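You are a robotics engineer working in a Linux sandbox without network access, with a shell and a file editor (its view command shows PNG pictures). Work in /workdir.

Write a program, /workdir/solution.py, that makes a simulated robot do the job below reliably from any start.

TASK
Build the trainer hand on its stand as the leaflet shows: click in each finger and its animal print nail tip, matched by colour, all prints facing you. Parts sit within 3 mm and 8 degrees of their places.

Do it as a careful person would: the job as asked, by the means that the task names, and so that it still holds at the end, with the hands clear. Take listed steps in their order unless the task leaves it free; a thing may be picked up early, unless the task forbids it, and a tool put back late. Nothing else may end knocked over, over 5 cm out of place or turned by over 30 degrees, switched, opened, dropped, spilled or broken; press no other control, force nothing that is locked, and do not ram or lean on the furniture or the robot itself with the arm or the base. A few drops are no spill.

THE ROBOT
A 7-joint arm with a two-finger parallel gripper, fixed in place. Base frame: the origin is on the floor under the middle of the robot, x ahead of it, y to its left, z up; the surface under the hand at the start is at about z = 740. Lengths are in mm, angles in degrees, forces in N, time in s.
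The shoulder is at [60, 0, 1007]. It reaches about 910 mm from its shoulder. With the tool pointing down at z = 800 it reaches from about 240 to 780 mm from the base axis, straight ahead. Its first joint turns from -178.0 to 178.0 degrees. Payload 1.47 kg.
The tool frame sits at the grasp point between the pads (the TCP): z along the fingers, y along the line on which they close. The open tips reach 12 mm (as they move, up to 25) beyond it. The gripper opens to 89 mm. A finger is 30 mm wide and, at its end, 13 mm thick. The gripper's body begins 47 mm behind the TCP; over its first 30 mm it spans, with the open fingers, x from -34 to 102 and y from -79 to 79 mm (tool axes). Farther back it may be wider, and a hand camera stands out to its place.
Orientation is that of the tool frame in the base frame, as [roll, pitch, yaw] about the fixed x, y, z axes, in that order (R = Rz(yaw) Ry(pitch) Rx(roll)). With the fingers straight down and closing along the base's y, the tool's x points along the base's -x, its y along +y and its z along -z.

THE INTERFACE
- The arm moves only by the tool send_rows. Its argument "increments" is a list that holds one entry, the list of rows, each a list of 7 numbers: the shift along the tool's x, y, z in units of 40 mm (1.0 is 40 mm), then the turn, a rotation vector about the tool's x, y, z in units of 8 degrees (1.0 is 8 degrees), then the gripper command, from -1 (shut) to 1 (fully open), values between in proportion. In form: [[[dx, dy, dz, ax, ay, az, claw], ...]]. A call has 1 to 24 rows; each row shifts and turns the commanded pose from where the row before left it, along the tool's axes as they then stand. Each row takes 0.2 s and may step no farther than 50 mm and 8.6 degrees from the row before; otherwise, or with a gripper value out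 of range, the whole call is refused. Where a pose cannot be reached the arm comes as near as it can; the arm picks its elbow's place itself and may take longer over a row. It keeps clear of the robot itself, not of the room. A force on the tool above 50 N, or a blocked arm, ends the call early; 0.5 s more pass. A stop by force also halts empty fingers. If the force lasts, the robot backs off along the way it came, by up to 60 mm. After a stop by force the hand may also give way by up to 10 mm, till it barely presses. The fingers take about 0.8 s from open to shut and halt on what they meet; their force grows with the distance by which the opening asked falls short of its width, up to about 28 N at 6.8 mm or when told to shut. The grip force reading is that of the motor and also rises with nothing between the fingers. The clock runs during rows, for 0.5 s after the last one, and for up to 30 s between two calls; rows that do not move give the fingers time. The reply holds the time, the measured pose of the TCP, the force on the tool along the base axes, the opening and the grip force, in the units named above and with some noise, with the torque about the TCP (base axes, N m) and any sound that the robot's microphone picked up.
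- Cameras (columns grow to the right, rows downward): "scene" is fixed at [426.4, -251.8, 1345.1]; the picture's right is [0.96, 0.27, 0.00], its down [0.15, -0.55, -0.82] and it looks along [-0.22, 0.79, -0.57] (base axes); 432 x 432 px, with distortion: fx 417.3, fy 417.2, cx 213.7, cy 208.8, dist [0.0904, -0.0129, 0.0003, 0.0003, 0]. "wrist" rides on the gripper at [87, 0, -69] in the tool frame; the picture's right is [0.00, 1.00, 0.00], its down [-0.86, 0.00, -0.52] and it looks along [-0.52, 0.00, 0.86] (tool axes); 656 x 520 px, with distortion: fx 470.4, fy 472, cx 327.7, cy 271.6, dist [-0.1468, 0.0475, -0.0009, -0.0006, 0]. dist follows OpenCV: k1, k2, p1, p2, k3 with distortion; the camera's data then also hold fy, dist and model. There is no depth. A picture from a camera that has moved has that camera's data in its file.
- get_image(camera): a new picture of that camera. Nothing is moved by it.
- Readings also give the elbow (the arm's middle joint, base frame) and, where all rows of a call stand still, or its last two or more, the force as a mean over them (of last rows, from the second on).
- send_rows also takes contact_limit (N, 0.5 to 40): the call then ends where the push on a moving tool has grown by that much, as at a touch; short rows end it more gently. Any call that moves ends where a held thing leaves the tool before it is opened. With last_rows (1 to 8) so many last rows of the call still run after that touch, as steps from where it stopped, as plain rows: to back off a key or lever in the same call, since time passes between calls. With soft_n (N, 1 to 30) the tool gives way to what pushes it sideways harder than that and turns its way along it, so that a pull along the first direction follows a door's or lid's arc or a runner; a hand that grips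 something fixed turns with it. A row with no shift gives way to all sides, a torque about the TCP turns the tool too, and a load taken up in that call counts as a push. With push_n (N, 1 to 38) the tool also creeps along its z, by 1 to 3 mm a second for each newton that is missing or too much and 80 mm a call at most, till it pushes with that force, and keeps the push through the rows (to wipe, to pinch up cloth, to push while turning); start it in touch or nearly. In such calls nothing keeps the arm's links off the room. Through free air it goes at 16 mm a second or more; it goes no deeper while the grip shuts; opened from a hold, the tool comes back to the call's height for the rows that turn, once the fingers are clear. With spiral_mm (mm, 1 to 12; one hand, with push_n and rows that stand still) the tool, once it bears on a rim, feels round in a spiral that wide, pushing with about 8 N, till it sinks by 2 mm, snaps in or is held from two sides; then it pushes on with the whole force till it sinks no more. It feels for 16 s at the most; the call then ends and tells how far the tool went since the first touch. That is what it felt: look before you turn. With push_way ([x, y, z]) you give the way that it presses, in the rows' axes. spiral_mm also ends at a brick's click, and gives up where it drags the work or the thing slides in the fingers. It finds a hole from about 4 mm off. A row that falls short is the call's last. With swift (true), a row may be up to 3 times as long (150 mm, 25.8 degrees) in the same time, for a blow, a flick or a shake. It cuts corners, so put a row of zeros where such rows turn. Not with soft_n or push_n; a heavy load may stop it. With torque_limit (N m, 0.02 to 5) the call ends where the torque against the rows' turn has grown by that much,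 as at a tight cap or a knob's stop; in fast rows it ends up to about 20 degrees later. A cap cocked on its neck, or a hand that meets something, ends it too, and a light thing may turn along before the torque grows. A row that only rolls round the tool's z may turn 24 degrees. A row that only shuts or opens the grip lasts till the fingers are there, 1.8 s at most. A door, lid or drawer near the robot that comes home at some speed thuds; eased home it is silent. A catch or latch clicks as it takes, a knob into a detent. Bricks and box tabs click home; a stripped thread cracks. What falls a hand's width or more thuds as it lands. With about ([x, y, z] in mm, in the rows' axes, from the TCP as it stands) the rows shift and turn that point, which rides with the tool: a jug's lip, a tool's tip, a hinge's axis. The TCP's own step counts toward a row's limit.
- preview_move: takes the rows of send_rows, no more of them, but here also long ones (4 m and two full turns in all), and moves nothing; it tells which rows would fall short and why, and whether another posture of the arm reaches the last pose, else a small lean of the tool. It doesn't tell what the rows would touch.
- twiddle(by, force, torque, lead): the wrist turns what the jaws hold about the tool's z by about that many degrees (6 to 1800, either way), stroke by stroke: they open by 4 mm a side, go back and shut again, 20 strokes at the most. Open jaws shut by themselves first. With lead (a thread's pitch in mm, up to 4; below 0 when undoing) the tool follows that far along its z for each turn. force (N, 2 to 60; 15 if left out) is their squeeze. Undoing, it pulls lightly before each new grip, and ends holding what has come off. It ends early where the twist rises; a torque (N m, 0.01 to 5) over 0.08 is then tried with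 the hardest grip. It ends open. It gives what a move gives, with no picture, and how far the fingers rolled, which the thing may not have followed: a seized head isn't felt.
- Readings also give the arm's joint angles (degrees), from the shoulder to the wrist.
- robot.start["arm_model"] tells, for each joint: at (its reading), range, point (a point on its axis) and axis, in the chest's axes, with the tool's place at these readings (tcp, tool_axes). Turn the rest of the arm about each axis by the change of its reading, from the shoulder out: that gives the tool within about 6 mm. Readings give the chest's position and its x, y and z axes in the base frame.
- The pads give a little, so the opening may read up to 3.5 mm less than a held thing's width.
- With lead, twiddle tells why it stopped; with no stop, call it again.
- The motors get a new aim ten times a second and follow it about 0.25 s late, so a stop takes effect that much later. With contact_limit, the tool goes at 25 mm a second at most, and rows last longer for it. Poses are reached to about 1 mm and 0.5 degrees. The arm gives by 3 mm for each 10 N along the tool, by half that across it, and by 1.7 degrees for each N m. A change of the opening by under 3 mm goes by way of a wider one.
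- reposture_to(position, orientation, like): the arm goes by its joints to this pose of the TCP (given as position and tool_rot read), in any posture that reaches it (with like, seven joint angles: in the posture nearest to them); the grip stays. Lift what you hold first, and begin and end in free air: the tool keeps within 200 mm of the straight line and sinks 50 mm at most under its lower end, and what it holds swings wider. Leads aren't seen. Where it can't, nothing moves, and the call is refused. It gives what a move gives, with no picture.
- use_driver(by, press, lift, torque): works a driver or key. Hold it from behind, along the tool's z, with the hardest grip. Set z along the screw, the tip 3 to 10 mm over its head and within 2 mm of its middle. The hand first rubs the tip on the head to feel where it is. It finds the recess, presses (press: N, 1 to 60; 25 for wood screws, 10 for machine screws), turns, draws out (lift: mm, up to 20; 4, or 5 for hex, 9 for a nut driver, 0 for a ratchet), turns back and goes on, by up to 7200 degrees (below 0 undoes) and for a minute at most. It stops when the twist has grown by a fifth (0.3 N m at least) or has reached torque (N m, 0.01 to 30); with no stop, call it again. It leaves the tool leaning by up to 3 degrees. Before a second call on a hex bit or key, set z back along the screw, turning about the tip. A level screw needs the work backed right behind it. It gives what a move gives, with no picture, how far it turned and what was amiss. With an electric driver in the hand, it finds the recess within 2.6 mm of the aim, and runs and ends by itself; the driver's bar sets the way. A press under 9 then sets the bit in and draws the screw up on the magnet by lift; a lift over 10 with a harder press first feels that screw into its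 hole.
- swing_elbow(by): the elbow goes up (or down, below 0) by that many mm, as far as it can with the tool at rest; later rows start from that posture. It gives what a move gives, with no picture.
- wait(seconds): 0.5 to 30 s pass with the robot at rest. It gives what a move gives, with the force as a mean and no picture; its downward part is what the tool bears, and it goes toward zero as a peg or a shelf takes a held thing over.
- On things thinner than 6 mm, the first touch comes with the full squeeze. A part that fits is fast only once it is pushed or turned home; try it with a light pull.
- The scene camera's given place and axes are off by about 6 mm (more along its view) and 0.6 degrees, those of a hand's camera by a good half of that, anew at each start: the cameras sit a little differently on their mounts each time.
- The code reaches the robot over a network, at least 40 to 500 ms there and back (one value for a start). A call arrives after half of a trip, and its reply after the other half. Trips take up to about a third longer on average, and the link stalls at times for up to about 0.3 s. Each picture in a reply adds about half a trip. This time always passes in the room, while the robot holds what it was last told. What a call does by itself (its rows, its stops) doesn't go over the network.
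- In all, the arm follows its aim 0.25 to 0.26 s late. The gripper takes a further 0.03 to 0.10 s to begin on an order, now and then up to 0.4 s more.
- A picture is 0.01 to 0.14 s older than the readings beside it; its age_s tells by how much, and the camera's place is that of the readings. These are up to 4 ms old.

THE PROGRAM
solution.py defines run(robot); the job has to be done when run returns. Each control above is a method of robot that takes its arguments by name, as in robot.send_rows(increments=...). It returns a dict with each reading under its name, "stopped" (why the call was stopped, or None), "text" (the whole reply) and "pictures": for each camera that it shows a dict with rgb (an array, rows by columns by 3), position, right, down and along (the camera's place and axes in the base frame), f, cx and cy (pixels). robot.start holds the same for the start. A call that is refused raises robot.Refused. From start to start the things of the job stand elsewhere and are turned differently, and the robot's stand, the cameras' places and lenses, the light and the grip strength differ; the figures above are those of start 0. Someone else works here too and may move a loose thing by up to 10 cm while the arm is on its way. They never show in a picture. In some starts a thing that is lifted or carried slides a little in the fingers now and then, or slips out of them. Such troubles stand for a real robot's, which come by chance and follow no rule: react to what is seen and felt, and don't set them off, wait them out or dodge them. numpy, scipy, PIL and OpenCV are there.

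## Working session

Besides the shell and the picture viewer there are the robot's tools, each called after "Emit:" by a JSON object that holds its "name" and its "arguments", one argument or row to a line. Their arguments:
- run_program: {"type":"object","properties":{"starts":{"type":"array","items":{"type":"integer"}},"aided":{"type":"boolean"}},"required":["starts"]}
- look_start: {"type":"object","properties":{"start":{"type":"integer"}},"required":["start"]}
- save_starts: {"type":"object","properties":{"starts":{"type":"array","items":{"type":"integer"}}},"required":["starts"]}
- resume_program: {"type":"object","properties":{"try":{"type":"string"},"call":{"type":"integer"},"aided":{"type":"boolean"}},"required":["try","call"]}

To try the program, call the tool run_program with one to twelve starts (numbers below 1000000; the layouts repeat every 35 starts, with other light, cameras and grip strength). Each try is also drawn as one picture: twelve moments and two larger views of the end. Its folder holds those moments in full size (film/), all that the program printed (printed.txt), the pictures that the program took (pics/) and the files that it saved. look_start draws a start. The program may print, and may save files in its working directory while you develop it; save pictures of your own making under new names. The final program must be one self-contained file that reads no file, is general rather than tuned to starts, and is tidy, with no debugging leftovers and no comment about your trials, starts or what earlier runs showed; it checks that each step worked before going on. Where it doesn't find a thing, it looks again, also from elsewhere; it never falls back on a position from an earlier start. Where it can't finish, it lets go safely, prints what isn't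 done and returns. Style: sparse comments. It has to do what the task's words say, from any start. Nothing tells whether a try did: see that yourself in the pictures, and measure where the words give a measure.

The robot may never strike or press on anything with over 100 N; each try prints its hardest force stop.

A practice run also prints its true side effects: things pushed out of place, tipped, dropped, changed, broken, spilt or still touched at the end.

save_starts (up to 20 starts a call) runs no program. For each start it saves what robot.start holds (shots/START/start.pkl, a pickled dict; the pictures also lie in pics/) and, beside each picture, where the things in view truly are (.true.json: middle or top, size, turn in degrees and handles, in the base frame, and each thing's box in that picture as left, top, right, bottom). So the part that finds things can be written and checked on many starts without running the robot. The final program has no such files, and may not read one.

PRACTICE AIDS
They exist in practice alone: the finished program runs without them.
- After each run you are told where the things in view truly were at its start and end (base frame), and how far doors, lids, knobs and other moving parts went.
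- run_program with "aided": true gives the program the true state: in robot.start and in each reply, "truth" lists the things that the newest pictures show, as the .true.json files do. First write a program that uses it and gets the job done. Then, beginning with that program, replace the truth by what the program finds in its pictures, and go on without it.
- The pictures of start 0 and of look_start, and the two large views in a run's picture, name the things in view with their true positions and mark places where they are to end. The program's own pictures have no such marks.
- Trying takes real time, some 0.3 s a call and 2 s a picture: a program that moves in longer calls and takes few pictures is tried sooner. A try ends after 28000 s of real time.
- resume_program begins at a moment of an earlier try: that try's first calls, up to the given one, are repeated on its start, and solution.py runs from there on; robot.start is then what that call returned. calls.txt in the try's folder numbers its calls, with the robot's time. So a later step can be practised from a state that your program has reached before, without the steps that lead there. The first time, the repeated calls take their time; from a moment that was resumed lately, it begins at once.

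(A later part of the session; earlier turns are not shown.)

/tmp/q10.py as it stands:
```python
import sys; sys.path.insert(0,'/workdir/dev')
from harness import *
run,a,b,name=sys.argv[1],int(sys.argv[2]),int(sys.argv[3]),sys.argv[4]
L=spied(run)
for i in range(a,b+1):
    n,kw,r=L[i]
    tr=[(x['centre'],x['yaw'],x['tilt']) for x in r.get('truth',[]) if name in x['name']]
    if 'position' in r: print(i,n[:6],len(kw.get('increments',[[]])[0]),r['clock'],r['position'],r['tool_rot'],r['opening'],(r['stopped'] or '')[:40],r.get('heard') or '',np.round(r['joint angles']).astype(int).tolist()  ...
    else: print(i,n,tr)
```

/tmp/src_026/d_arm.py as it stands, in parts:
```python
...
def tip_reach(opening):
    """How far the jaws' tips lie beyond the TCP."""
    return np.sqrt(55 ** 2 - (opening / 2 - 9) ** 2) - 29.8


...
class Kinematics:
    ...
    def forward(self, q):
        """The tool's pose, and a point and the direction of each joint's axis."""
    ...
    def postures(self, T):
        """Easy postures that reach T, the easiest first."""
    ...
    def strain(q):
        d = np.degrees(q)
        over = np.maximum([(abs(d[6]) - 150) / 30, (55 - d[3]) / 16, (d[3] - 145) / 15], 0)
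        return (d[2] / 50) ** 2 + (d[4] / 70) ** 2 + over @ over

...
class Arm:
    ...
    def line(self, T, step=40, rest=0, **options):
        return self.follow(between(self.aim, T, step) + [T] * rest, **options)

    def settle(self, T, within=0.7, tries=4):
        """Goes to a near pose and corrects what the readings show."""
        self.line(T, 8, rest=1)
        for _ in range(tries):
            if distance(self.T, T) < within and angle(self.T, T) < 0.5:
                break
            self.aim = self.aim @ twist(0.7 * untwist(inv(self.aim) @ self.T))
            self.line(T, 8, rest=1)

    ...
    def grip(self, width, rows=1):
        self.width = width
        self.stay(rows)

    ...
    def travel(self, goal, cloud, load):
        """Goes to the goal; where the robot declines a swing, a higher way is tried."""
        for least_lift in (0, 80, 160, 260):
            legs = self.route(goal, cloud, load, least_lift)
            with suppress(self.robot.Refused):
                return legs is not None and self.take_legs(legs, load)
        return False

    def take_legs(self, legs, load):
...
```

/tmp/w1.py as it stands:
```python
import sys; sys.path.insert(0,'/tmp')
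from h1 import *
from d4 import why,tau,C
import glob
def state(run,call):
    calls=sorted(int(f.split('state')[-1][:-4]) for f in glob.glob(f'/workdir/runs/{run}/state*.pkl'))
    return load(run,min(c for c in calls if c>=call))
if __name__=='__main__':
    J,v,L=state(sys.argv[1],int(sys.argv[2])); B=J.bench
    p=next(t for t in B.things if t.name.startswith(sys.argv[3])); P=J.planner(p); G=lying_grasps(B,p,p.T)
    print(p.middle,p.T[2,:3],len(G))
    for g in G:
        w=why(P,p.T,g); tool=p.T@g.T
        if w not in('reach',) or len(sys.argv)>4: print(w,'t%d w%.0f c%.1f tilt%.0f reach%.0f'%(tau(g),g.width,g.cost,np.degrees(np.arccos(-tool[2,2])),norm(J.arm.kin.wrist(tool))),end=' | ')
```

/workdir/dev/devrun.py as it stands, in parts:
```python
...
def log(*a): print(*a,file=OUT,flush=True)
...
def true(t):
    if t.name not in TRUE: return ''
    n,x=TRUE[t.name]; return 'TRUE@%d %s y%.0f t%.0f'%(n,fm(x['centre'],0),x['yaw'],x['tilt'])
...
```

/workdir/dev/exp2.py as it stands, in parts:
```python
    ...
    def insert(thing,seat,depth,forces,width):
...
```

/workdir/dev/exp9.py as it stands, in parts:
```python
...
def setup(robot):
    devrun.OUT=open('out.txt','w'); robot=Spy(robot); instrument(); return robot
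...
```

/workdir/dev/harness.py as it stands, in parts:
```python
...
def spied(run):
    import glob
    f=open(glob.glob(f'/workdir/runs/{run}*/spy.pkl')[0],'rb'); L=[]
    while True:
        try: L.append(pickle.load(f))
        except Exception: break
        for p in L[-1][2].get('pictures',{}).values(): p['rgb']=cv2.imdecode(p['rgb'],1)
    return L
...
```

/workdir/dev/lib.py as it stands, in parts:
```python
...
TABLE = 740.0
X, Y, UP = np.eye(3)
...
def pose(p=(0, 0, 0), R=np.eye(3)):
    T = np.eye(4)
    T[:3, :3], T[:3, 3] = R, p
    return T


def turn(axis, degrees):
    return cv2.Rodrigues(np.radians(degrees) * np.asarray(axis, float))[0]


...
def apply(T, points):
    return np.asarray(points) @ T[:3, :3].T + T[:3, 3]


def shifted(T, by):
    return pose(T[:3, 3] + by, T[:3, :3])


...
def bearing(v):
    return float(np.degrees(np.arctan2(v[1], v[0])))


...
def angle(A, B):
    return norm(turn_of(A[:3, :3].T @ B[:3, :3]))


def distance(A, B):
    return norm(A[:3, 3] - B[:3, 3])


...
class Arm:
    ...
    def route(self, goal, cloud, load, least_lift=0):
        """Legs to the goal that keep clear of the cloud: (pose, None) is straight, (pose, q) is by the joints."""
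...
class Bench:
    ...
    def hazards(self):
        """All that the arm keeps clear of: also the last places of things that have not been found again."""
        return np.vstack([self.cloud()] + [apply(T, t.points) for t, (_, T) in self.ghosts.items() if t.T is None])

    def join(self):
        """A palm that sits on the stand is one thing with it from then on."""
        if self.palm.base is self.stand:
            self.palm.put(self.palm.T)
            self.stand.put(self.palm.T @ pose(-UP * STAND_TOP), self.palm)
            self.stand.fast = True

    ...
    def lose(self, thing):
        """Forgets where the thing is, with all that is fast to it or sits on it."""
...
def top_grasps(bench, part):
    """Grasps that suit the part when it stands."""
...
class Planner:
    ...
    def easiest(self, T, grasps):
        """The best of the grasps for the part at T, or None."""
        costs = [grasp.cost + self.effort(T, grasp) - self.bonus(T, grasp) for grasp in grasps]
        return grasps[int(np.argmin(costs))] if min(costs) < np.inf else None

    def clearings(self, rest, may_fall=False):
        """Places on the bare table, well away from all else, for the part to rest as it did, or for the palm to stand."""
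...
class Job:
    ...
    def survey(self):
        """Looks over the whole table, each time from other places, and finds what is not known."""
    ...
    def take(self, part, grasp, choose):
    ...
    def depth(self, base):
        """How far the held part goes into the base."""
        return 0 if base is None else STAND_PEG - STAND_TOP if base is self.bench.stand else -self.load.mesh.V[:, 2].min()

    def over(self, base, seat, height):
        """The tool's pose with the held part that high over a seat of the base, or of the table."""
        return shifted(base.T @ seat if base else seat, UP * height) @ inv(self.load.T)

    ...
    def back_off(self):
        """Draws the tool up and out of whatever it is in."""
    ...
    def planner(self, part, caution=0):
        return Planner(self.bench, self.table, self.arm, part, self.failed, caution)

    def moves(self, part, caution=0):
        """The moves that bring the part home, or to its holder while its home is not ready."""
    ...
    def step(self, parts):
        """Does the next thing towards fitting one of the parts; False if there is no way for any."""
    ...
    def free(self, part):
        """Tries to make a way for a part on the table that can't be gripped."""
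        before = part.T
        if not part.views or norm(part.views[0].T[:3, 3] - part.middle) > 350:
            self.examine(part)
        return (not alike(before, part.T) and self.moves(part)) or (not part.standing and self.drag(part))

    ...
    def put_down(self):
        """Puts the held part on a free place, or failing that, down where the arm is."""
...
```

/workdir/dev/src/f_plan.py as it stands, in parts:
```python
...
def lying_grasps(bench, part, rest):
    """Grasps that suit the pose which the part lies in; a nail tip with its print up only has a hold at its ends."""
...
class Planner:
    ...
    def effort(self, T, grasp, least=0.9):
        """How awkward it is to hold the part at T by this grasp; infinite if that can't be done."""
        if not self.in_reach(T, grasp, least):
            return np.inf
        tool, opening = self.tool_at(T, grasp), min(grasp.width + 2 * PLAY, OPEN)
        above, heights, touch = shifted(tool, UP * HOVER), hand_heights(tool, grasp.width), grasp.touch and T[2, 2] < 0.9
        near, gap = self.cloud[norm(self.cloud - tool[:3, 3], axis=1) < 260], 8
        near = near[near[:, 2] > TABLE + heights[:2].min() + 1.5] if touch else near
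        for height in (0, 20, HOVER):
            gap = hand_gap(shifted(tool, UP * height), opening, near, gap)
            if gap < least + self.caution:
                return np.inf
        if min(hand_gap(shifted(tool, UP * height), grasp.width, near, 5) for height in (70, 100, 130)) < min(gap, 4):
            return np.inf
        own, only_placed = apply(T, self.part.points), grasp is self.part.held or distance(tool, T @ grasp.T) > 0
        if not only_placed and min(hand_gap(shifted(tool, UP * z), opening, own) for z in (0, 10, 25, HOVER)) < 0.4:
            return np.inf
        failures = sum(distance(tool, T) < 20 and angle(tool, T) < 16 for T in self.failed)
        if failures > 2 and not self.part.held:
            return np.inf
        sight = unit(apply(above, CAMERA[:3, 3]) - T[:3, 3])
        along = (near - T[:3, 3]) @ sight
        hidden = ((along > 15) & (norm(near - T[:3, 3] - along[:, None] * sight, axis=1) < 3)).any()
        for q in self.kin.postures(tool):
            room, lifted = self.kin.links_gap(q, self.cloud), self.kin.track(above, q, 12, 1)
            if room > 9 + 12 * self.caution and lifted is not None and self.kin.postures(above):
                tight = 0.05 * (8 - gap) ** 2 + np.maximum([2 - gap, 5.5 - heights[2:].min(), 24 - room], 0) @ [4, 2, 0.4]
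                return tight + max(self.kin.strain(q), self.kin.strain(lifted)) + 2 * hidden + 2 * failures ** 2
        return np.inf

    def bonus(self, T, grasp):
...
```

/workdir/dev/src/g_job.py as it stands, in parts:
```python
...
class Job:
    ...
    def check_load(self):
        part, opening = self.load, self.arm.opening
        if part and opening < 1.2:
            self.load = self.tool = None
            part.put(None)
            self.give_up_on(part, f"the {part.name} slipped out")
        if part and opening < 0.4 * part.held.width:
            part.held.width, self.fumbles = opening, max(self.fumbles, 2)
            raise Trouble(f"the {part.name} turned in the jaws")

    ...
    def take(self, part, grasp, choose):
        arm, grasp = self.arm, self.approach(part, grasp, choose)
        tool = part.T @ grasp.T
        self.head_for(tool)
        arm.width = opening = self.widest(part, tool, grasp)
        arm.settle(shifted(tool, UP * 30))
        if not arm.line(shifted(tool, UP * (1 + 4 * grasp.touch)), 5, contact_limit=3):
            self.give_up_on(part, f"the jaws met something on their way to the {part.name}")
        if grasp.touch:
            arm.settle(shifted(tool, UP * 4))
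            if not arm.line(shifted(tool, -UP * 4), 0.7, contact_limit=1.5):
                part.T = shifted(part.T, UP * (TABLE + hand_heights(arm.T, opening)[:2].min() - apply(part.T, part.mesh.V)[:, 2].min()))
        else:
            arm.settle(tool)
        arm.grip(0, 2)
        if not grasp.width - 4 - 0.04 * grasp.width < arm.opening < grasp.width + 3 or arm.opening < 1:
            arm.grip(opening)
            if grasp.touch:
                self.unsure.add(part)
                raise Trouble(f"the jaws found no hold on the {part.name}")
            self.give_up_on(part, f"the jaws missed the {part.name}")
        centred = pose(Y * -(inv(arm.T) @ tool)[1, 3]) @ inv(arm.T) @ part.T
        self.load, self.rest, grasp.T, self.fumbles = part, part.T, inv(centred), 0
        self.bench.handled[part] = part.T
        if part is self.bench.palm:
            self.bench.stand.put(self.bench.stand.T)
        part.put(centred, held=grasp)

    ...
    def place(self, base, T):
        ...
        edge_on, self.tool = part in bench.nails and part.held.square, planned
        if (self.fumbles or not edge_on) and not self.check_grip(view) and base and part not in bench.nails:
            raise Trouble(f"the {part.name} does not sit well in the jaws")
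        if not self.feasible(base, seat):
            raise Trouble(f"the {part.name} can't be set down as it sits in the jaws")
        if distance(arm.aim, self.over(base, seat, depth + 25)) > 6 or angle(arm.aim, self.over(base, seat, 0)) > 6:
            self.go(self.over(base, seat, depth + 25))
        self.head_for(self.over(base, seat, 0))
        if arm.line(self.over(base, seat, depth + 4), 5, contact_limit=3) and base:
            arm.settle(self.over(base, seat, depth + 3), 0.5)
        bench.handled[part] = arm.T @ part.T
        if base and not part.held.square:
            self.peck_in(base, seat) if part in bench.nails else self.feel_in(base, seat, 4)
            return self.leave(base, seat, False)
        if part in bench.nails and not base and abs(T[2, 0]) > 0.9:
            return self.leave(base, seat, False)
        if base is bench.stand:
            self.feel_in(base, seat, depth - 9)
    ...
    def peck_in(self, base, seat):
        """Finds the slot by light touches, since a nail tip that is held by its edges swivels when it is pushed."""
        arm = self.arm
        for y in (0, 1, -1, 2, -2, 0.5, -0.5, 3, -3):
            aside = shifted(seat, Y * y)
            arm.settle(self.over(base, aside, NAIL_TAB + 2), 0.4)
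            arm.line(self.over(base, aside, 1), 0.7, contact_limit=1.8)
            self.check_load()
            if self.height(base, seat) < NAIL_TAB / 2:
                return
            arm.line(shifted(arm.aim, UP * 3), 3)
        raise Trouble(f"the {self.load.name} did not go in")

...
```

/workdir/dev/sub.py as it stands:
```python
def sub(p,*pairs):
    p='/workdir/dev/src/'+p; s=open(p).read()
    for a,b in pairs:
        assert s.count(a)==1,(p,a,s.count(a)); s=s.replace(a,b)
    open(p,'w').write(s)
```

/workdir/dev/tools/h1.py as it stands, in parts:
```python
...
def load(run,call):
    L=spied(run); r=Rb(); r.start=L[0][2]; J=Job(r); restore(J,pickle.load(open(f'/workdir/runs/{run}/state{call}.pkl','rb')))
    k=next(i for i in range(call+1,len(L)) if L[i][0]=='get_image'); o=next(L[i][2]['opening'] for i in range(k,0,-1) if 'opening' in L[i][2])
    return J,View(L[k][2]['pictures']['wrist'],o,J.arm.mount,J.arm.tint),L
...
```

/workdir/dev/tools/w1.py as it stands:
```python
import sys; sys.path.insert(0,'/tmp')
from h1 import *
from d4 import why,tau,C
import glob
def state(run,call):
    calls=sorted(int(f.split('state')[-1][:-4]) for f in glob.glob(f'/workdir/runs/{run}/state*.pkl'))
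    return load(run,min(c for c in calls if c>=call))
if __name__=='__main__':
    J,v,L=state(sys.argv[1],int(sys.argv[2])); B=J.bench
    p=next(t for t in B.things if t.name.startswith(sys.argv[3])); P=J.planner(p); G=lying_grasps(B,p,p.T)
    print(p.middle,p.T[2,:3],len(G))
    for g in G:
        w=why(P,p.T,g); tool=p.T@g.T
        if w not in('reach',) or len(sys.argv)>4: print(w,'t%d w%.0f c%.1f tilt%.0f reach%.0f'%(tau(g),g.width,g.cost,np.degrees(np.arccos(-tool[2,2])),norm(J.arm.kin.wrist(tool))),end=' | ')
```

```bash
cd /workdir/runs; grep -h REFUSED */printed.txt | cut -c1-260 | sed -E 's/[0-9.]+/N/g' | sort | uniq -c | sort -rn | head; grep -c REFUSED 02[4-9]*/printed.txt | grep -v ":0"; grep -n -A3 REFUSED 029_start146/printed.txt | head -30; grep -n "RESULT" 028*/out.txt 027*/out.txt | grep soft | head -8 | cut -c1-220
```

```text
     45 REFUSED reposture_to it found no way there; nothing moved
025_start153/printed.txt:2
025_start155/printed.txt:1
028_start0/printed.txt:1
029_start143/printed.txt:9
029_start146/printed.txt:16
029_start149/printed.txt:2
6:REFUSED reposture_to it found no way there; nothing moved
7:REFUSED reposture_to it found no way there; nothing moved
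8:REFUSED reposture_to it found no way there; nothing moved
9:REFUSED reposture_to it found no way there; nothing moved
10-Setback: the arm did not get there
11:REFUSED reposture_to it found no way there; nothing moved
12:REFUSED reposture_to it found no way there; nothing moved
13:REFUSED reposture_to it found no way there; nothing moved
14:REFUSED reposture_to it found no way there; nothing moved
15-Setback: the arm did not get there
16:REFUSED reposture_to it found no way there; nothing moved
17:REFUSED reposture_to it found no way there; nothing moved
18:REFUSED reposture_to it found no way there; nothing moved
19:REFUSED reposture_to it found no way there; nothing moved
20-Setback: the arm did not get there
21:REFUSED reposture_to it found no way there; nothing moved
22:REFUSED reposture_to it found no way there; nothing moved
23:REFUSED reposture_to it found no way there; nothing moved
24:REFUSED reposture_to it found no way there; nothing moved
25-Setback: the arm did not get there
26-Setback: the leopard nail tip slipped out
27-Setback: the cheetah nail tip slipped out
028_start0/out.txt:26:RESULT l z11 t0 {'roll': 1.5, 'soft': 2.5} UP w36.1 hit True h0 -0.1 dz 0.0 0.7 f [-0.2 0.4 0.1] [-0.4 0.1 1.7] open 35.7 35.7 g6 TRUE@43 [357 436 766] y-93 t89
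028_start0/out.txt:29:RESULT l z11 t0 {'roll': 1.5, 'soft': 2.5, 'press': 1.5} UP w36.1 hit True h0 -0.2 dz 0.0 0.4 f [0.1 -0.9 2.8] [-1.9 -0.1 3.9] open 35.6 35.6 g6 TRUE@55 [358 435 765] y-93 t89
028_start0/out.txt:39:RESULT l z11 t0 {'soft': 2.5} UP w36.1 hit True h0 0.2 dz 0.0 0.7 f [-0.3 -0.9 0.2] [-0.7 0.5 1.7] open 35.6 35.6 g5 TRUE@83 [341 438 766] y-90 t89
028_start0/out.txt:42:RESULT l z11 t0 {'soft': 4} UP w36.1 hit True h0 0.0 dz 0.0 0.9 f [0.0 0.9 0.4] [-0.6 0.6 2.1] open 35.5 35.5 g10 TRUE@94 [357 436 765] y-90 t90
028_start0/out.txt:49:RESULT l z11 t30 {'roll': 1.5, 'soft': 2.5} UP w36.1 hit True h0 -0.3 dz 0.0 0.9 f [0.1 0.4 0.3] [-0.5 0.3 1.2] open 35.7 35.7 g6 TRUE@118 [358 436 766] y-91 t89
028_start0/out.txt:52:RESULT l z11 t30 {'roll': 1.5, 'soft': 2.5, 'press': 1.5} UP w36.1 hit True h0 0.0 dz -0.1 0.2 f [-0.5 -0.9 2.1] [-2.4 -0.0 5.0] open 35.6 35.6 g6 TRUE@130 [358 436 765] y-90 t89
028_start0/out.txt:63:RESULT l z11 t30 {'soft': 2.5} UP w36.1 hit True h0 0.1 dz 0.0 0.8 f [-0.1 0.2 0.4] [0.7 0.2 1.2] open 35.7 35.7 g4 TRUE@155 [339 422 766] y-74 t89
028_start0/out.txt:66:RESULT l z11 t30 {'soft': 4} UP w36.1 hit True h0 -0.2 dz 0.0 1.0 f [0.1 0.6 -1.0] [0.1 -0.1 2.0] open 36.0 36.0 g11 TRUE@167 [359 437 766] y-74 t90
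```

```bash
cd /workdir/runs; grep -n -B8 "did not get there" 029_start143/out.txt | cut -c1-170 | head -60; cat /tmp/h1.py /tmp/d4.py; /tmp/py -c "
import pickle,glob
d=pickle.load(open(glob.glob('/workdir/shots/*/start.pkl')[0],'rb')); print(d['arm_model'])"
```

```text
297- plan leopard nail tip ['table t88 w36 c0.0'] 5.3s
298-TAKE leopard nail tip @945s call 513
299-   see#73 leopard nail tip 0.78 d[0.4 0.4 0.2] r[0.3 -2.0 4.4] 
300- plan leopard nail tip ['table t88 w36 c0.0'] 4.2s
301-      {'contact_limit': 3} dz-0.6 968s p[366.3, 280.3, 773.1] f[0.3 0.  0.6] m[-0.01, -0.02, 0.02] o48.4 {}
302-      {'contact_limit': 1.5} dz3.1 974s p[367.5, 279.1, 767.8] f[-0.2  0.2 -0.3] m[0.0, -0.01, 0.0] o48.4 {'stopped': 'stopped in row 11: the force on the tool chan'}
303-      {} dz0.9 976s p[367.6, 278.8, 768.7] f[-0.8  0.1  2.4] m[-0.01, 0.04, -0.02] o35.8 {}
304-PLACE leopard nail tip @977s call 528
305:  !! TROUBLE the arm did not get there 986s p[365.6, 277.6, 1055.5] f[ 0.2  0.4 -0.3] m[-0.01, 0.01, 0.03] o35.8 {}
306-PLACE leopard nail tip @986s call 530
307:  !! TROUBLE the arm did not get there 986s p[365.6, 277.6, 1055.5] f[ 0.2  0.4 -0.3] m[-0.01, 0.01, 0.03] o35.8 {}
--
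382- plan tiger nail tip ['table t91 w36 c0.0'] 3.8s
383-TAKE tiger nail tip @1268s call 670
384-   see#88 tiger nail tip 0.90 d[-0.3 -0.5 -1.0] r[2.7 1.7 -1.1] 
385- plan tiger nail tip ['table t88 w36 c0.0'] 4.7s
386-      {'contact_limit': 3} dz-0.4 1293s p[527.6, 296.7, 773.2] f[0.2 0.5 0.3] m[-0.01, -0.03, -0.02] o48.4 {}
387-      {'contact_limit': 1.5} dz3.1 1297s p[527.8, 296.6, 767.7] f[-0.2  0.3  0.8] m[-0.02, 0.0, 0.01] o48.4 {'stopped': 'stopped in row 11: the force on the tool chan
388-      {} dz0.9 1298s p[528.2, 296.7, 768.6] f[-0.1  1.1  2. ] m[0.02, -0.03, 0.02] o35.5 {}
389-PLACE tiger nail tip @1300s call 682
390:  !! TROUBLE the arm did not get there 1300s p[525.7, 297.4, 812.7] f[-0.4  1.3  0.2] m[0.02, 0.02, -0.02] o35.5 {}
from harness import *
import lib
def load(run,call):
    L=spied(run); r=Rb(); r.start=L[0][2]; J=Job(r); restore(J,pickle.load(open(f'/workdir/runs/{run}/state{call}.pkl','rb')))
    k=next(i for i in range(call+1,len(L)) if L[i][0]=='get_image'); o=next(L[i][2]['opening'] for i in range(k,0,-1) if 'opening' in L[i][2])
    return J,View(L[k][2]['pictures']['wrist'],o,J.arm.mount,J.arm.tint),L
class Rb: pass
def crop(view,things,others,t):
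    im=overlay(view,things,others); c=np.clip(view.pixels(apply(view.parent(t),t.middle))*2,[260,260],[1052,780]).astype(int)
    return im[c[1]-260:c[1]+260,c[0]-260:c[0]+260][::-1,::-1,::-1]
if __name__=='__main__':
    J,v,L=load('018_start8',371); B,p=J.bench,J.load; T0=p.T; ims=[]
    print(untwist(T0))
    for d in (SQUARE_IN_HAND,np.array([2,1,3,2,3,1.]),IN_HAND):
        out=[]
        for T in [T0]+B.variants(p,[v]):
            p.T=T; s=refine([(p,[v],d)],B.known(),(10,6,3,2,2))[0]; out.append((s,likeness(p,p.T[None],B.sights(p,[v]))[0],p.T)); 
        p.T=T0
        for s,l,T in out: print('%.2f %.2f'%(s,l),apply(T,p.mesh.middle)-p.middle,turn_of(T@inv(T0)))
        print()
        p.T=max(out,key=lambda o:o[0]+.3*o[1])[2]; ims.append(crop(v,[p],B.known(),p)); p.T=T0
    cv2.imwrite('/tmp/m.jpg',np.hstack(ims))
from simplan import *
import collections
def why(P,T,g,least=0.9):
    tool=P.tool_at(T,g); above=shifted(tool,UP*HOVER); k=P.kin; opening=min(g.width+7,89)
    if tool[2,2]>-.2: return 'up'
    r=max(norm(k.wrist(tool)),norm(k.wrist(above)))
    if r>REACH: return 'reach'
    h=hand_heights(tool,g.width); touch=g.touch and T[2,2]<.9
    if h[:2].min()<least-2*touch: return 'jawlow'
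    if h[2:].min()<least+3.5: return 'low%d'%h.argmin()
    for t in P.bench.known(P.part)+[None]:
        c=t.cloud if t else P.bench.room
        for hh in (0,20,45):
            if hand_gap(shifted(tool,UP*hh),opening,c,8)<least:
                m,hf=hand_boxes(opening); Q=(c-tool[:3,3]-UP*hh)@tool[:3,:3]
                return 'hit %s b%d'%(t.name[:8] if t else 'room',np.argmin([norm(np.maximum(abs(Q-a)-b,0),axis=1).min() for a,b in zip(m,hf)]))
    own=apply(tool@inv(g.T),P.part.points)
    if min(hand_gap(shifted(tool,UP*hh),opening,own) for hh in (0,10,25,HOVER))<.4: return 'self'
    Q=k.postures(tool)
    if not Q: return 'noposture'
    if max(k.links_gap(q,P.cloud) for q in Q)<=8: return 'links'
    return 'ok' if P.effort(T,g)<99 else 'above'
def tau(g): return round(np.degrees(np.arccos(-g.T[2,2])))
C=lambda it:dict(collections.Counter(it))
if __name__=='__main__':
  for s,c in [(1,1),(3,0),(5,4),(6,1),(7,0),(7,4),(12,1),(31,1),(32,0)]:
    J=job_for(s); B,tab,kin=J.bench,J.table,J.arm.kin
    B.stand.put(upright(B.stand.T[:3,3],J.front())); B.palm.put(B.stand.T@pose([0,0,18]),B.stand)
    p=B.fingers[c]; P=J.planner(p); G=lying_grasps(B,p,p.T); goal=B.palm.T@pose(SOCKETS[c])
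    print(s,p.name,len(G),'up',p.T[2,:3],'start',C(why(P,p.T,g) for g in G))
    print('   ok at start',sorted(tau(g) for g in G if why(P,p.T,g)=='ok'))
    print('   goal',C(why(P,goal,g) for g in G), sorted(tau(g) for g in G if why(P,goal,g)=='ok'))
    print('   top', C(why(P,goal,g) for g in top_grasps(B,p) if g.square))
    for h,T in B.holes(p,(0,180)):
        print('   hole r%d'%norm((T[:3,3]-kin.shoulder)[:2]),C(why(P,T,g) for g in G if why(P,p.T,g)=='ok'), C(why(P,T,g) for g in top_grasps(B,p)).get('ok'))
{'at': [26.34, -0.77, 0.46, 107.86, 0.0, 72.9, -153.19], 'range': [[-175.0, 175.0], [-116.0, 118.0], [-175.0, 175.0], [-3.0, 181.0], [-175.0, 175.0], [-95.0, 178.0], [-175.0, 175.0]], 'point': [[60.0, 0.0, 0.0], [60.0, 0.0, 0.0], [56.5, -1.7, 293.0], [103.3, 21.9, 293.7], [415.9, 179.8, 267.1], [415.9, 179.8, 267.1], [483.7, 214.1, 170.1]], 'axis': [[0.0, 0.0, 1.0], [-0.4438, 0.8961, 0.0], [-0.012, -0.006, 0.9999], [-0.451, 0.8925, -0.0001], [0.8531, 0.431, -0.294], [-0.4509, 0.8926, 0.0], [0.0, 0.0, -1.0]], 'slides': [False, False, False, False, False, False, False], 'tcp': [483.7, 214.1, 20.3], 'tool_axes': [[-1.0, 0.0, 0.0], [0.0, 1.0, 0.0], [0.0, 0.0, -1.0]]}
```

```bash
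cd /workdir/dev; /tmp/py /tmp/q10.py 029_start143 526 540 leopard j | cut -c1-180; /tmp/py /tmp/q10.py 029_start143 680 692 tiger j | cut -c1-180; cat > /tmp/q11.py <<'E'
import sys; sys.path.insert(0,'/tmp')
from w1 import *
def legs(run,call):
    J,v,L=state(run,call); A=J.arm; p=J.load; g,b,T=J.moves(p)[0]; seat=inv(b.T)@T if b else T
    goal=J.over(b,seat,J.depth(b)+25); print(run,call,'q',np.degrees(A.q).round(),A.T[:3,3],'goal',goal[:3,3])
    for ll in (0,80,160,260):
        R=A.route(goal,J.bench.hazards(),p,ll)
        print(ll,R and [(T[:3,3].round(),None if q is None else np.degrees(q).round()) for T,q in R])
legs('029_start146',457); legs('029_start146',459); legs('029_start143',528); legs('029_start143',530)
E
/tmp/py /tmp/q11.py
```

```text
526 send_r 12 973.6 [367.5, 279.1, 767.8] [-179.8, 29.8, -127.7] 48.4 stopped in row 11: the force on the tool  [-6, 19, 39, 138, -155, 1, -50] [([367.0, 279.0, 742.0], 51.0, 89)]
527 send_r 2 975.5 [367.6, 278.8, 768.7] [180.0, 29.9, -127.7] 35.8   [-7, 19, 40, 138, -155, 0, -50] [([367.0, 278.0, 742.0], 51.0, 90)]
528 send_r 5 977.2 [367.8, 279.6, 813.6] [180.0, 29.9, -127.7] 35.8   [-9, 11, 41, 137, -153, -8, -48] [([367.0, 279.0, 786.0], 51.0, 90)]
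529 send_r 7 983.4 [367.3, 280.6, 996.1] [-179.8, 29.9, -127.7] 35.8   [-12, -10, 42, 121, -153, -42, -38] [([367.0, 280.0, 969.0], 51.0, 90)]
530 send_r 2 985.8 [365.6, 277.6, 1055.5] [-179.8, 30.0, -127.7] 35.8   [-14, -13, 41, 113, -154, -51, -35] [([365.0, 277.0, 1029.0], 51.0, 90)]
531 repost 0 1002.0 [227.2, 503.0, 1068.8] [117.9, -5.2, -171.3] 0.0 the held thing left the tool; the comman thud, thud [-8, 10, 58, 120, -104, -40, -16] [([99.0, 650.0, 742.0], 2
532 repost 0 1005.0 [226.4, 484.2, 1073.7] [180.0, -41.1, 71.1] 0.0   [70, -19, 1, 137, 1, 21, -1] [([99.0, 650.0, 742.0], 3.0, 90)]
533 send_r 2 1006.8 [226.7, 484.2, 1073.6] [180.0, -41.1, 71.1] 88.4   [70, -19, 1, 137, 1, 21, -1] [([99.0, 650.0, 742.0], 3.0, 90)]
534 get_image [([99.0, 650.0, 742.0], 3.0, 90)]
535 send_r 7 1009.0 [413.8, 366.0, 1074.0] [179.9, -40.9, 46.0] 88.4   [51, -20, -5, 137, -5, 22, 4] [([99.0, 650.0, 742.0], 3.0, 90)]
536 get_image [([99.0, 650.0, 742.0], 3.0, 90)]
537 send_r 7 1011.3 [536.8, 184.1, 1071.7] [180.0, -41.1, 21.1] 88.4   [34, -20, -12, 137, -10, 21, 8] [([99.0, 650.0, 742.0], 3.0, 90)]
538 get_image [([99.0, 650.0, 742.0], 3.0, 90)]
539 send_r 5 1013.2 [429.8, 222.5, 1084.7] [179.8, -31.2, 31.0] 88.4   [42, -33, -9, 139, -9, 42, 7] [([99.0, 650.0, 742.0], 3.0, 90)]
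540 get_image [([99.0, 650.0, 742.0], 3.0, 90)]
680 send_r 12 1297.1 [527.8, 296.6, 767.7] [-180.0, 36.9, 60.3] 48.4 stopped in row 11: the force on the tool  [39, 63, -1, 54, -12, 98, -20] [([527.0, 295.0, 742.0], 61.0, 89)]
681 send_r 2 1298.5 [528.2, 296.7, 768.6] [-179.8, 37.1, 60.5] 35.5   [39, 64, -1, 53, -12, 98, -20] [([527.0, 294.0, 742.0], 61.0, 89)]
682 send_r 5 1300.1 [525.7, 297.4, 812.7] [-179.6, 37.3, 60.5] 35.5   [39, 60, -1, 52, -12, 103, -21] [([524.0, 295.0, 786.0], 61.0, 88)]
683 send_r 3 1317.1 [527.6, 296.3, 842.3] [179.9, 37.2, 59.9] 35.5   [39, 58, -1, 50, -12, 106, -22] [([526.0, 294.0, 816.0], 60.0, 89)]
684 send_r 2 1318.1 [518.6, 289.1, 861.3] [179.9, 37.2, 59.9] 35.5   [39, 53, -1, 56, -13, 106, -21] [([517.0, 287.0, 834.0], 60.0, 89)]
685 send_r 7 1325.2 [482.5, 259.4, 1062.1] [180.0, 37.3, 60.0] 35.5   [40, 42, -2, 43, -15, 130, -28] [([481.0, 257.0, 1035.0], 60.0, 89)]
686 repost 0 1329.8 [176.5, 480.3, 1061.9] [179.3, -48.9, -61.0] 35.5   [92, 47, -5, 39, -27, 134, 136] [([189.0, 457.0, 1057.0], -49.0, 91)]
687 send_r 11 1332.7 [179.2, 492.9, 801.7] [179.3, -48.9, -61.0] 35.5   [89, 55, -3, 67, -21, 101, 152] [([192.0, 469.0, 797.0], -48.0, 91)]
688 get_image [([192.0, 469.0, 797.0], -49.0, 91)]
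689 send_r 3 1334.5 [178.0, 495.0, 798.8] [-179.3, -54.7, -62.6] 35.5   [91, 63, -4, 56, -22, 109, 152] [([190.0, 471.0, 797.0], 113.0, 90)]
690 send_r 5 1336.2 [175.9, 498.1, 777.9] [-179.3, -54.6, -62.6] 35.5   [91, 66, -4, 54, -22, 109, 152] [([188.0, 474.0, 776.0], 112.0, 90)]
691 send_r 1 1337.2 [175.6, 497.3, 777.7] [-179.3, -54.7, -62.6] 47.6   [91, 66, -4, 54, -22, 108, 152] [([140.0, 462.0, 742.0], 140.0, 90)]
692 send_r 1 1338.0 [175.6, 497.3, 777.7] [-179.3, -54.7, -62.6] 47.6   [91, 66, -4, 54, -22, 108, 152] [([140.0, 462.0, 742.0], 140.0, 90)]
029_start146 457 q [117.  37. -26. 144.   9. -52.  18.] [ 98.1 542.5 810.3] goal [426.34 300.08 824.26]
0 [(array([  98.,  543., 1071.]), None), (array([ 182.,  662., 1157.]), array([ 72.,  12.,  -2.,  91.,  58.,  48., -42.])), (array([ 426.,  300., 1071.]), array([ 36.,  28.,   1.,  61.,   6., 120.,  13.])), (array([426., 300., 824.]), None)]
80 [(array([  98.,  543., 1041.]), None), (array([ 193.,  631., 1068.]), array([ 72.,  12.,  -2., 100.,  46.,  46., -29.])), (array([ 426.,  300., 1041.]), array([ 36.,  27.,   1.,  68.,   5., 114.,  12.])), (array([426., 300., 824.]), None)]
160 [(array([  98.,  543., 1031.]), None), (array([ 200.,  618., 1040.]), array([ 73.,  12.,  -3., 102.,  42.,  45., -25.])), (array([ 426.,  300., 1031.]), array([ 36.,  26.,   1.,  70.,   5., 112.,  12.])), (array([426., 300., 824.]), None)]
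260 [(array([  98.,  543., 1071.]), None), (array([ 182.,  662., 1157.]), array([ 72.,  12.,  -2.,  91.,  58.,  48., -42.])), (array([ 426.,  300., 1071.]), array([ 36.,  28.,   1.,  61.,   6., 120.,  13.])), (array([426., 300., 824.]), None)]
029_start146 459 q [ 135.   -6.  -31.  120.  112.  -26. -101.] [  96.3  539.4 1084.4] goal [385.78 280.85 824.21]
0 [(array([ 314.,  532., 1067.]), array([  83.,   -4.,  -13.,  134.,   27.,  -10., -107.])), (array([401., 297., 854.]), array([  33.,   -2.,    2.,  150.,  -59.,    6., -112.])), (array([386., 281., 824.]), None)]
80 [(array([ 300.,  510., 1077.]), array([  85.,  -10.,  -13.,  137.,   41.,   -7., -119.])), (array([392., 287., 904.]), array([  38.,  -14.,    2.,  154.,  -31.,   12., -137.])), (array([386., 281., 824.]), None)]
160 [(array([ 269.,  513., 1119.]), array([  89.,  -16.,  -16.,  135.,   46.,    1., -124.])), (array([386., 281., 984.]), array([  46.,  -26.,   -3.,  150.,  -21.,   29., -147.])), (array([386., 281., 824.]), None)]
260 [(array([ 237.,  530., 1180.]), array([  91.,  -18.,  -16.,  128.,   48.,   10., -127.])), (array([ 386.,  281., 1084.]), array([  49.,  -31.,   -4.,  137.,  -16.,   46., -152.])), (array([386., 281., 824.]), None)]
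029_start143 528 q [  -9.   11.   41.  137. -153.   -8.  -48.] [367.8 279.6 813.6] goal [156.52 472.29 796.37]
0 [(array([368., 279., 996.]), None), (array([ 303.,  570., 1082.]), array([  66.,    0.,    2.,  119., -111.,   21.,   49.])), (array([157., 472., 996.]), array([113.,   8., -10., 117., -59.,  81., 125.])), (array([157., 472., 796.]), None)]
80 [(array([ 368.,  279., 1026.]), None), (array([ 299.,  580., 1128.]), array([  66.,   -1.,    2.,  116., -111.,   19.,   48.])), (array([ 157.,  472., 1026.]), array([113.,   6., -10., 116., -58.,  84., 122.])), (array([157., 472., 796.]), None)]
160 [(array([ 368.,  279., 1016.]), None), (array([ 300.,  577., 1113.]), array([  66.,   -1.,    2.,  117., -111.,   20.,   48.])), (array([ 157.,  472., 1016.]), array([113.,   6., -10., 116., -58.,  83., 123.])), (array([157., 472., 796.]), None)]
260 [(array([ 368.,  279., 1056.]), None), (array([ 294.,  589., 1174.]), array([  66.,   -2.,    2.,  112., -112.,   18.,   47.])), (array([ 157.,  472., 1056.]), array([114.,   4., -10., 113., -58.,  86., 119.])), (array([157., 472., 796.]), None)]
029_start143 530 q [ -14.  -13.   41.  113. -154.  -51.  -35.] [ 365.6  277.6 1055.5] goal [199.82 535.69 796.37]
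0 [(array([ 226.,  520., 1072.]), array([ -8.,  10.,  59., 130., -78., -40., -36.])), (array([200., 536., 946.]), array([ -5.,  32.,  78., 147.,  -0., -30., -37.])), (array([200., 536., 796.]), None)]
80 [(array([ 225.,  519., 1070.]), array([ -7.,  10.,  57., 130., -78., -41., -36.])), (array([200., 536., 936.]), array([ -2.,  33.,  75., 147.,  -1., -31., -37.])), (array([200., 536., 796.]), None)]
160 [(array([ 227.,  522., 1074.]), array([-10.,   9.,  60., 130., -77., -40., -36.])), (array([200., 536., 956.]), array([ -7.,  31.,  81., 147.,   1., -28., -37.])), (array([200., 536., 796.]), None)]
260 [(array([ 253.,  541., 1103.]), array([-24.,   7.,  77., 128., -71., -31., -37.])), (array([ 200.,  536., 1056.]), array([-36.,  26., 114., 143.,  14., -11., -39.])), (array([200., 536., 796.]), None)]
```

```bash
cd /workdir/dev; cat > /tmp/q12.py <<'E'
import sys; sys.path.insert(0,'/workdir/dev')
import pickle,glob,numpy as np,re,collections
for d in sorted(glob.glob('/workdir/runs/025*')+glob.glob('/workdir/runs/029*')):
    f=open(d+'/spy.pkl','rb'); Q=[]
    while True:
        try: n,kw,r=pickle.load(f)
        except Exception: break
        Q.append(r.get('joint angles') or Q[-1])
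    Q=np.array(Q); st=[(int(m.group(2)),m.group(1)) for m in (re.match(r'([A-Z_]+ \w*).* call (\d+)',l) for l in open(d+'/out.txt')) if m]
    out=collections.OrderedDict()
    for i in np.flatnonzero(Q[:,5]<12):
        s=[x for x in st if x[0]<i]; k=s[-1] if s else (0,'start'); out[k]=min(out.get(k,99),Q[i,5])
    print(d[-12:],len(Q),'q5max %.0f'%abs(Q[:,4]).max(),' '.join('%s:%.0f'%(k[1][:12],v) for k,v in out.items()))
E
/tmp/py /tmp/q12.py; grep -n -A12 "^def looking" src/c_vision.py; cat /tmp/sp.sh; cat /tmp/q6.py
```

```text
025_start144 425 q5max 58 
025_start145 352 q5max 53 
025_start146 361 q5max 68 
025_start147 562 q5max 42 EXAMINE tige:6 SURVEY :6
025_start148 508 q5max 48 
025_start149 400 q5max 67 
025_start150 545 q5max 44 TAKE thumb:-2 PLACE thumb:9
025_start151 408 q5max 54 
025_start152 373 q5max 74 
025_start153 464 q5max 44 
025_start154 480 q5max 123 PLACE zebra:-26 SURVEY :-54
025_start155 476 q5max 75 PLACE thumb:-22 TAKE index:-7
029_start140 1062 q5max 90 
029_start143 1101 q5max 165 DRAG leopard:-4 TAKE leopard:-37 PLACE leopar:-51 PLACE leopar:-40 TAKE leopard:-47 PLACE leopar:-4 TAKE cheetah:-62 PLACE cheeta:-31 TAKE snake:-46 PLACE snake:-17
029_start146 1201 q5max 114 TAKE leopard:-56 PLACE leopar:-26 PLACE leopar:-25 PLACE leopar:-30 EXAMINE chee:11 PLACE cheeta:-5 SURVEY :4
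029_start149 1289 q5max 96 TAKE leopard:6
6:def looking(target, azimuth, elevation, away):
7-    """The tool pose from which the wrist camera looks at the target."""
8-    along = heading(azimuth) * np.cos(np.radians(elevation)) - UP * np.sin(np.radians(elevation))
9-    right = heading(azimuth + 90)
10-    return pose(target - along * away, np.stack([right, np.cross(along, right), along], 1)) @ inv(CAMERA)
11-
12-
13-def log_colours(rgb):
14-    """Log R/G, log B/G and log G."""
15-    log = np.log(cv2.GaussianBlur(rgb.astype(np.float32), (0, 0), 0.8) + 3)
16-    return np.dstack([log[..., 0] - log[..., 1], log[..., 2] - log[..., 1], log[..., 1]])
17-
18-
(/tmp/py simplan.py $(seq 0 17) > /tmp/o1.txt 2>&1 & /tmp/py simplan.py $(seq 18 34) > /tmp/o2.txt 2>&1; wait); cat /tmp/o1.txt /tmp/o2.txt
import sys; sys.path.insert(0,'/tmp')
from q3 import *
seen=set()
for run in sorted(glob.glob('/workdir/runs/026_*')):
    run=run.split('/')[-1]; L=spied(run); r=Rb(); r.start=L[0][2]; J=Job(r)
    for f in sorted(glob.glob(f'/workdir/runs/{run}/state*.pkl'),key=lambda f:int(f.split('state')[-1][:-4])):
        S=pickle.load(open(f,'rb'))
        if S['load']: continue
        restore(J,S); J.failed=[]; B=J.bench
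        for p in B.nails:
            if p.T is None or p.base or p.held: continue
            key=(run,p.name,tuple((p.middle[:2]/15).round()),face_up(p.T))
            if key in seen: continue
            seen.add(key); t0=time.time(); m=J.moves(p); t1=time.time()
            s=[('%s t%d w%.0f'%(b.name[:6] if b else 'flip' if abs(T[2,0])>.9 else 'table',np.degrees(np.arccos(-(p.T@g.T)[2,2])),g.width)) for g,b,T in m]
            d=None if m else J.planner(p).drag()
            print(run[-3:],f.split('state')[-1][:-4],p.name[:5],p.middle.round(),'up' if face_up(p.T) else 'dn',s,'%.1fs'%(t1-t0),'' if m else ('DRAG',d and (d[1],d[2].round(),round(np.degrees(np.arccos(-d[0][2,2])))),'%.1fs'%(time.time()-t1)),flush=True)
```

```bash
cd /workdir/dev; cp -r src /tmp/src_029; cat sub.py; cat > /tmp/e9.py <<'E'
import sys; sys.path.insert(0,'/workdir/dev')
from sub import sub
sub('d_arm.py',
('''        self.line(T, 8, rest=1)
        for _ in range(tries):
            if distance(self.T, T) < within and angle(self.T, T) < 0.5:
                break
''','''        self.line(T, 8, rest=1)
        for _ in range(tries):
            if self.reply["stopped"] or (distance(self.T, T) < within and angle(self.T, T) < 0.5):
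                break
'''),
('''        """Goes to the goal; where the robot declines a swing, a higher way is tried."""
        for least_lift in (0, 80, 160, 260):
            legs = self.route(goal, cloud, load, least_lift)
            with suppress(self.robot.Refused):
                return legs is not None and self.take_legs(legs, load)
        return False
''','''        """Goes to the goal; where the robot declines a swing, higher ways are tried, also through an easy posture."""
        for least_lift, easy in ((0, None), (80, None), (160, self.aim), (160, None), (260, goal)):
            with suppress(self.robot.Refused):
                if easy is not None:
                    posture = np.radians([bearing(easy[:3, 3] - self.kin.shoulder), -5, 0, 100, 0, 75, 0])
                    legs = self.route(self.kin.forward(posture)[0], cloud, load)
                    if legs and not self.take_legs(legs, load):
                        return False
                legs = self.route(goal, cloud, load, least_lift)
                return legs is not None and self.take_legs(legs, load)
        return False
'''))
sub('f_plan.py',
('''        near = near[near[:, 2] > TABLE + heights[:2].min() + 1.5] if touch else near
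''','''        if touch and heights[:2].min() > 5 and not self.bears(tool, grasp.width + 12):
            return np.inf
        near = near[near[:, 2] > TABLE + heights[:2].min() + 1.5] if touch else near
'''),
('''                return tight + max(self.kin.strain(q), self.kin.strain(lifted)) + 2 * hidden + 2 * failures ** 2
        return np.inf
''','''                cramped = np.clip(25 - np.degrees(min(q[5], lifted[5])), 0, 50) / 12
                return tight + cramped + max(self.kin.strain(q), self.kin.strain(lifted)) + 2 * hidden + 2 * failures ** 2
        return np.inf

    def bears(self, tool, opening):
        """Whether the tips of both jaws come down on some thing."""
        tips = apply(tool, [[x, y * (opening / 2 + 4), tip_reach(opening)] for y in (1, -1) for x in (-13, 0, 13)])
        return (norm(self.cloud - tips[:, None], axis=2).reshape(2, -1).min(1) < 3.5).all()
'''))
sub('g_job.py',
('''        if part and opening < 1.2:
''','''        if part and opening < self.arm.width + 1.2:
'''),
('''        arm.grip(0, 2)
        if not grasp.width - 4 - 0.04 * grasp.width < arm.opening < grasp.width + 3 or arm.opening < 1:
''','''        # a hard squeeze on its edges would shoot a nail tip out of the jaws
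        arm.grip(max(grasp.width - 4, 0) * grasp.touch, 2)
        if not max(0.96 * grasp.width - 4, arm.width + 1.2) < arm.opening < grasp.width + 3:
'''),
('''        if arm.line(self.over(base, seat, depth + 4), 5, contact_limit=3) and base:
''','''        if arm.line(self.over(base, seat, depth + 4), 5, contact_limit=3) and base and not part.held.touch:
'''),
('''NAIL_TAB + 2), 0.4)
''','''NAIL_TAB + 2), 0.6, 3)
            self.check_load()
'''))
E
/tmp/py /tmp/e9.py; ./build.sh; /tmp/py -c "
from harness import *
L=spied('029_start140'); k=Kinematics(L[0][2])
for q in ([50,-5,0,100,0,75,0],[50,-10,0,105,0,70,0]):
    T=k.forward(np.radians(q))[0]; print(T[:3,3],T[:3,2],[np.degrees(x).round() for x in k.postures(T)])
B=Bench(); print([ (p.name,{g.touch for g in lying_grasps(B,p,shifted(p.rests[-1],UP*TABLE))}) for p in [B.palm]+B.fingers+B.nails])
"
```

```text
def sub(p,*pairs):
    p='/workdir/dev/src/'+p; s=open(p).read()
    for a,b in pairs:
        assert s.count(a)==1,(p,a,s.count(a)); s=s.replace(a,b)
    open(p,'w').write(s)
[ 376.8   377.25 1120.91] [ 0.11  0.13 -0.98] [array([ 50.,  -5.,   0., 100.,   0.,  75.,  -0.])]
[ 372.72  372.39 1133.26] [ 0.17  0.2  -0.97] [array([ 50., -10.,   0., 105.,   0.,  70.,  -0.])]
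[('palm', {False}), ('thumb', {False}), ('index finger', {False}), ('middle finger', {False}), ('ring finger', {False}), ('little finger', {False}), ('leopard nail tip', {True}), ('zebra nail tip', {True}), ('tiger nail tip', {True}), ('snake nail tip', {True}), ('cheetah nail tip', {True})]
```

```bash
cd /workdir/dev; cat > exp11.py <<'E'
from exp9 import *
def run(robot):
    robot=setup(robot); J=Job(robot); J.survey(); A,B=J.arm,J.bench; rng=np.random.default_rng(int(robot.start['pictures']['wrist']['f']*1000))
    for k,nail in enumerate([B.nails[c] for c in (0,4,1,3,2)]):
        try:
            if J.stale: J.survey()
            g=J.planner(nail).easiest(nail.T,[g for g in top_grasps(B,nail)]); J.take(nail,g,lambda:g); A.line(shifted(A.aim,UP*HOVER),10)
            if k==4:
                H=B.tip_holder.T; J.go(H@pose([rng.uniform(-10,10),rng.uniform(-8,8),27])@pose(R=turn(X,rng.choice([-35,35])))@inv(nail.T))
            else:
                spot=J.planner(nail).clearings(nail.rests[0])[0][1]; p=apply(spot,nail.mesh.middle)
                J.go(pose([p[0],p[1],TABLE+130],A.aim[:3,:3]))
            log('DROP',nail.name); A.grip(15); A.grip(0,2); J.check_load()
        except Trouble as e: J.back_off()
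        J.part=nail
        for _ in range(40):
            try:
                if J.stale: J.survey()
                elif J.load:
                    if J.fumbles>2 or not J.step([J.load]): J.put_down()
                elif nail.base is B.tip_holder and nail not in J.unsure: break
                elif not J.step([nail]):
                    J.setbacks[nail]+=2
                    if not (nail.T is not None and nail.base is None and J.free(nail)): J.stale=True; B.lose(nail)
            except (Trouble,robot.Refused) as e:
                J.setbacks[nail]+=1; J.fumbles+=1; J.failed+=[J.tool]*(J.tool is not None); J.tool=None; J.back_off()
            if J.setbacks[nail]>10: break
        log('RESULT',nail.name,nail.base and nail.base.name,J.setbacks[nail],true(nail))
E
cat > /workdir/solution.py <<'E'
import sys; sys.path.insert(0,'/workdir/dev')
from exp11 import run
E
```

```text
(no output)
```

Emit:
{"name": "run_program", "arguments": {
  "starts": [146,149],
  "aided": true
}}

```text
start 146: the program ran to its end; ended at 1112 s after 597 calls; force stops 0; side effects: none; picture: runs/030_start146/film.png
truly, at the start (base frame, mm): hand stand middle [249.0, 513.0, 761.0], turned 126.0 degrees; trainer palm middle [131.0, 650.0, 802.0], turned 116.0 degrees; trainer thumb middle [319.0, 575.0, 753.0], turned 103.0 degrees; leopard nail tip middle [407.0, 290.0, 771.0], turned -67.0 degrees; trainer index finger middle [390.0, 660.0, 750.0], turned -153.0 degrees; zebra nail tip middle [366.0, 387.0, 771.0], turned -67.0 degrees; trainer middle finger middle [292.0, 680.0, 789.0], turned -45.0 degrees; tiger nail tip middle [421.0, 258.0, 771.0], turned -67.0 degrees; trainer ring finger middle [387.0, 586.0, 786.0], turned -45.0 degrees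; snake nail tip middle [393.0, 323.0, 771.0], turned -67.0 degrees; trainer little finger middle [327.0, 646.0, 778.0], turned -45.0 degrees; cheetah nail tip middle [379.0, 355.0, 771.0], turned -67.0 degrees
truly, at the end (base frame, mm): hand stand middle [249.0, 513.0, 761.0], turned 126.0 degrees; trainer thumb middle [319.0, 575.0, 753.0], turned 103.0 degrees; zebra nail tip middle [279.0, 408.0, 742.0], turned -82.0 degrees; tiger nail tip middle [357.0, 385.0, 771.0], turned -64.0 degrees; snake nail tip middle [372.0, 353.0, 771.0], turned -68.0 degrees; cheetah nail tip middle [141.0, 482.0, 742.0], turned -53.0 degrees; tip holder middle [388.0, 321.0, 750.0], turned -65.0 degrees; finger holder middle [324.0, 649.0, 750.0], turned -45.0 degrees; purple stacking jar middle [614.0, 204.0, 756.0], turned 135.0 degrees; trainer hand leaflet middle [492.0, 816.0, 873.0], turned -55.0 degrees

start 149: the program ran to its end; ended at 936 s after 509 calls; force stops 0; side effects: none; picture: runs/030_start149/film.png
truly, at the start (base frame, mm): hand stand middle [218.0, 399.0, 761.0], turned 131.0 degrees; trainer palm middle [119.0, 570.0, 802.0], turned -30.0 degrees; trainer thumb middle [235.0, 655.0, 750.0], turned 31.0 degrees; leopard nail tip middle [383.0, 197.0, 771.0], turned -60.0 degrees; trainer index finger middle [374.0, 483.0, 750.0], turned -136.0 degrees; zebra nail tip middle [331.0, 289.0, 771.0], turned -60.0 degrees; trainer middle finger middle [291.0, 490.0, 789.0], turned -38.0 degrees; tiger nail tip middle [401.0, 166.0, 771.0], turned -60.0 degrees; trainer ring finger middle [396.0, 408.0, 786.0], turned -38.0 degrees; snake nail tip middle [366.0, 227.0, 771.0], turned -60.0 degrees; trainer little finger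 middle [305.0, 627.0, 749.0], turned 174.0 degrees; cheetah nail tip middle [348.0, 258.0, 771.0], turned -60.0 degrees; finger holder middle [326.0, 463.0, 750.0], turned -38.0 degrees; tip holder middle [366.0, 228.0, 750.0], turned -60.0 degrees
truly, at the end (base frame, mm): hand stand middle [218.0, 399.0, 761.0], turned 131.0 degrees; trainer palm middle [119.0, 570.0, 802.0], turned -30.0 degrees; trainer thumb middle [235.0, 655.0, 750.0], turned 31.0 degrees; leopard nail tip middle [375.0, 195.0, 771.0], turned -61.0 degrees; trainer index finger middle [374.0, 483.0, 750.0], turned -136.0 degrees; zebra nail tip middle [467.0, 270.0, 742.0], turned -39.0 degrees; trainer middle finger middle [291.0, 490.0, 789.0], turned -38.0 degrees; tiger nail tip middle [431.0, 324.0, 742.0], turned 33.0 degrees; trainer ring finger middle [396.0, 408.0, 786.0], turned -38.0 degrees; snake nail tip middle [512.0, 186.0, 742.0], turned 55.0 degrees; trainer little finger middle [305.0, 627.0, 749.0], turned 174.0 degrees; cheetah nail tip middle [342.0, 257.0, 771.0], turned -61.0 degrees; tip holder middle [359.0, 226.0, 750.0], turned -62.0 degrees; finger holder middle [326.0, 463.0, 750.0], turned -38.0 degrees; tower lid middle [677.0, 140.0, 747.0], turned 135.0 degrees; purple stacking jar middle [614.0, 62.0, 756.0], turned 135.0 degrees
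```

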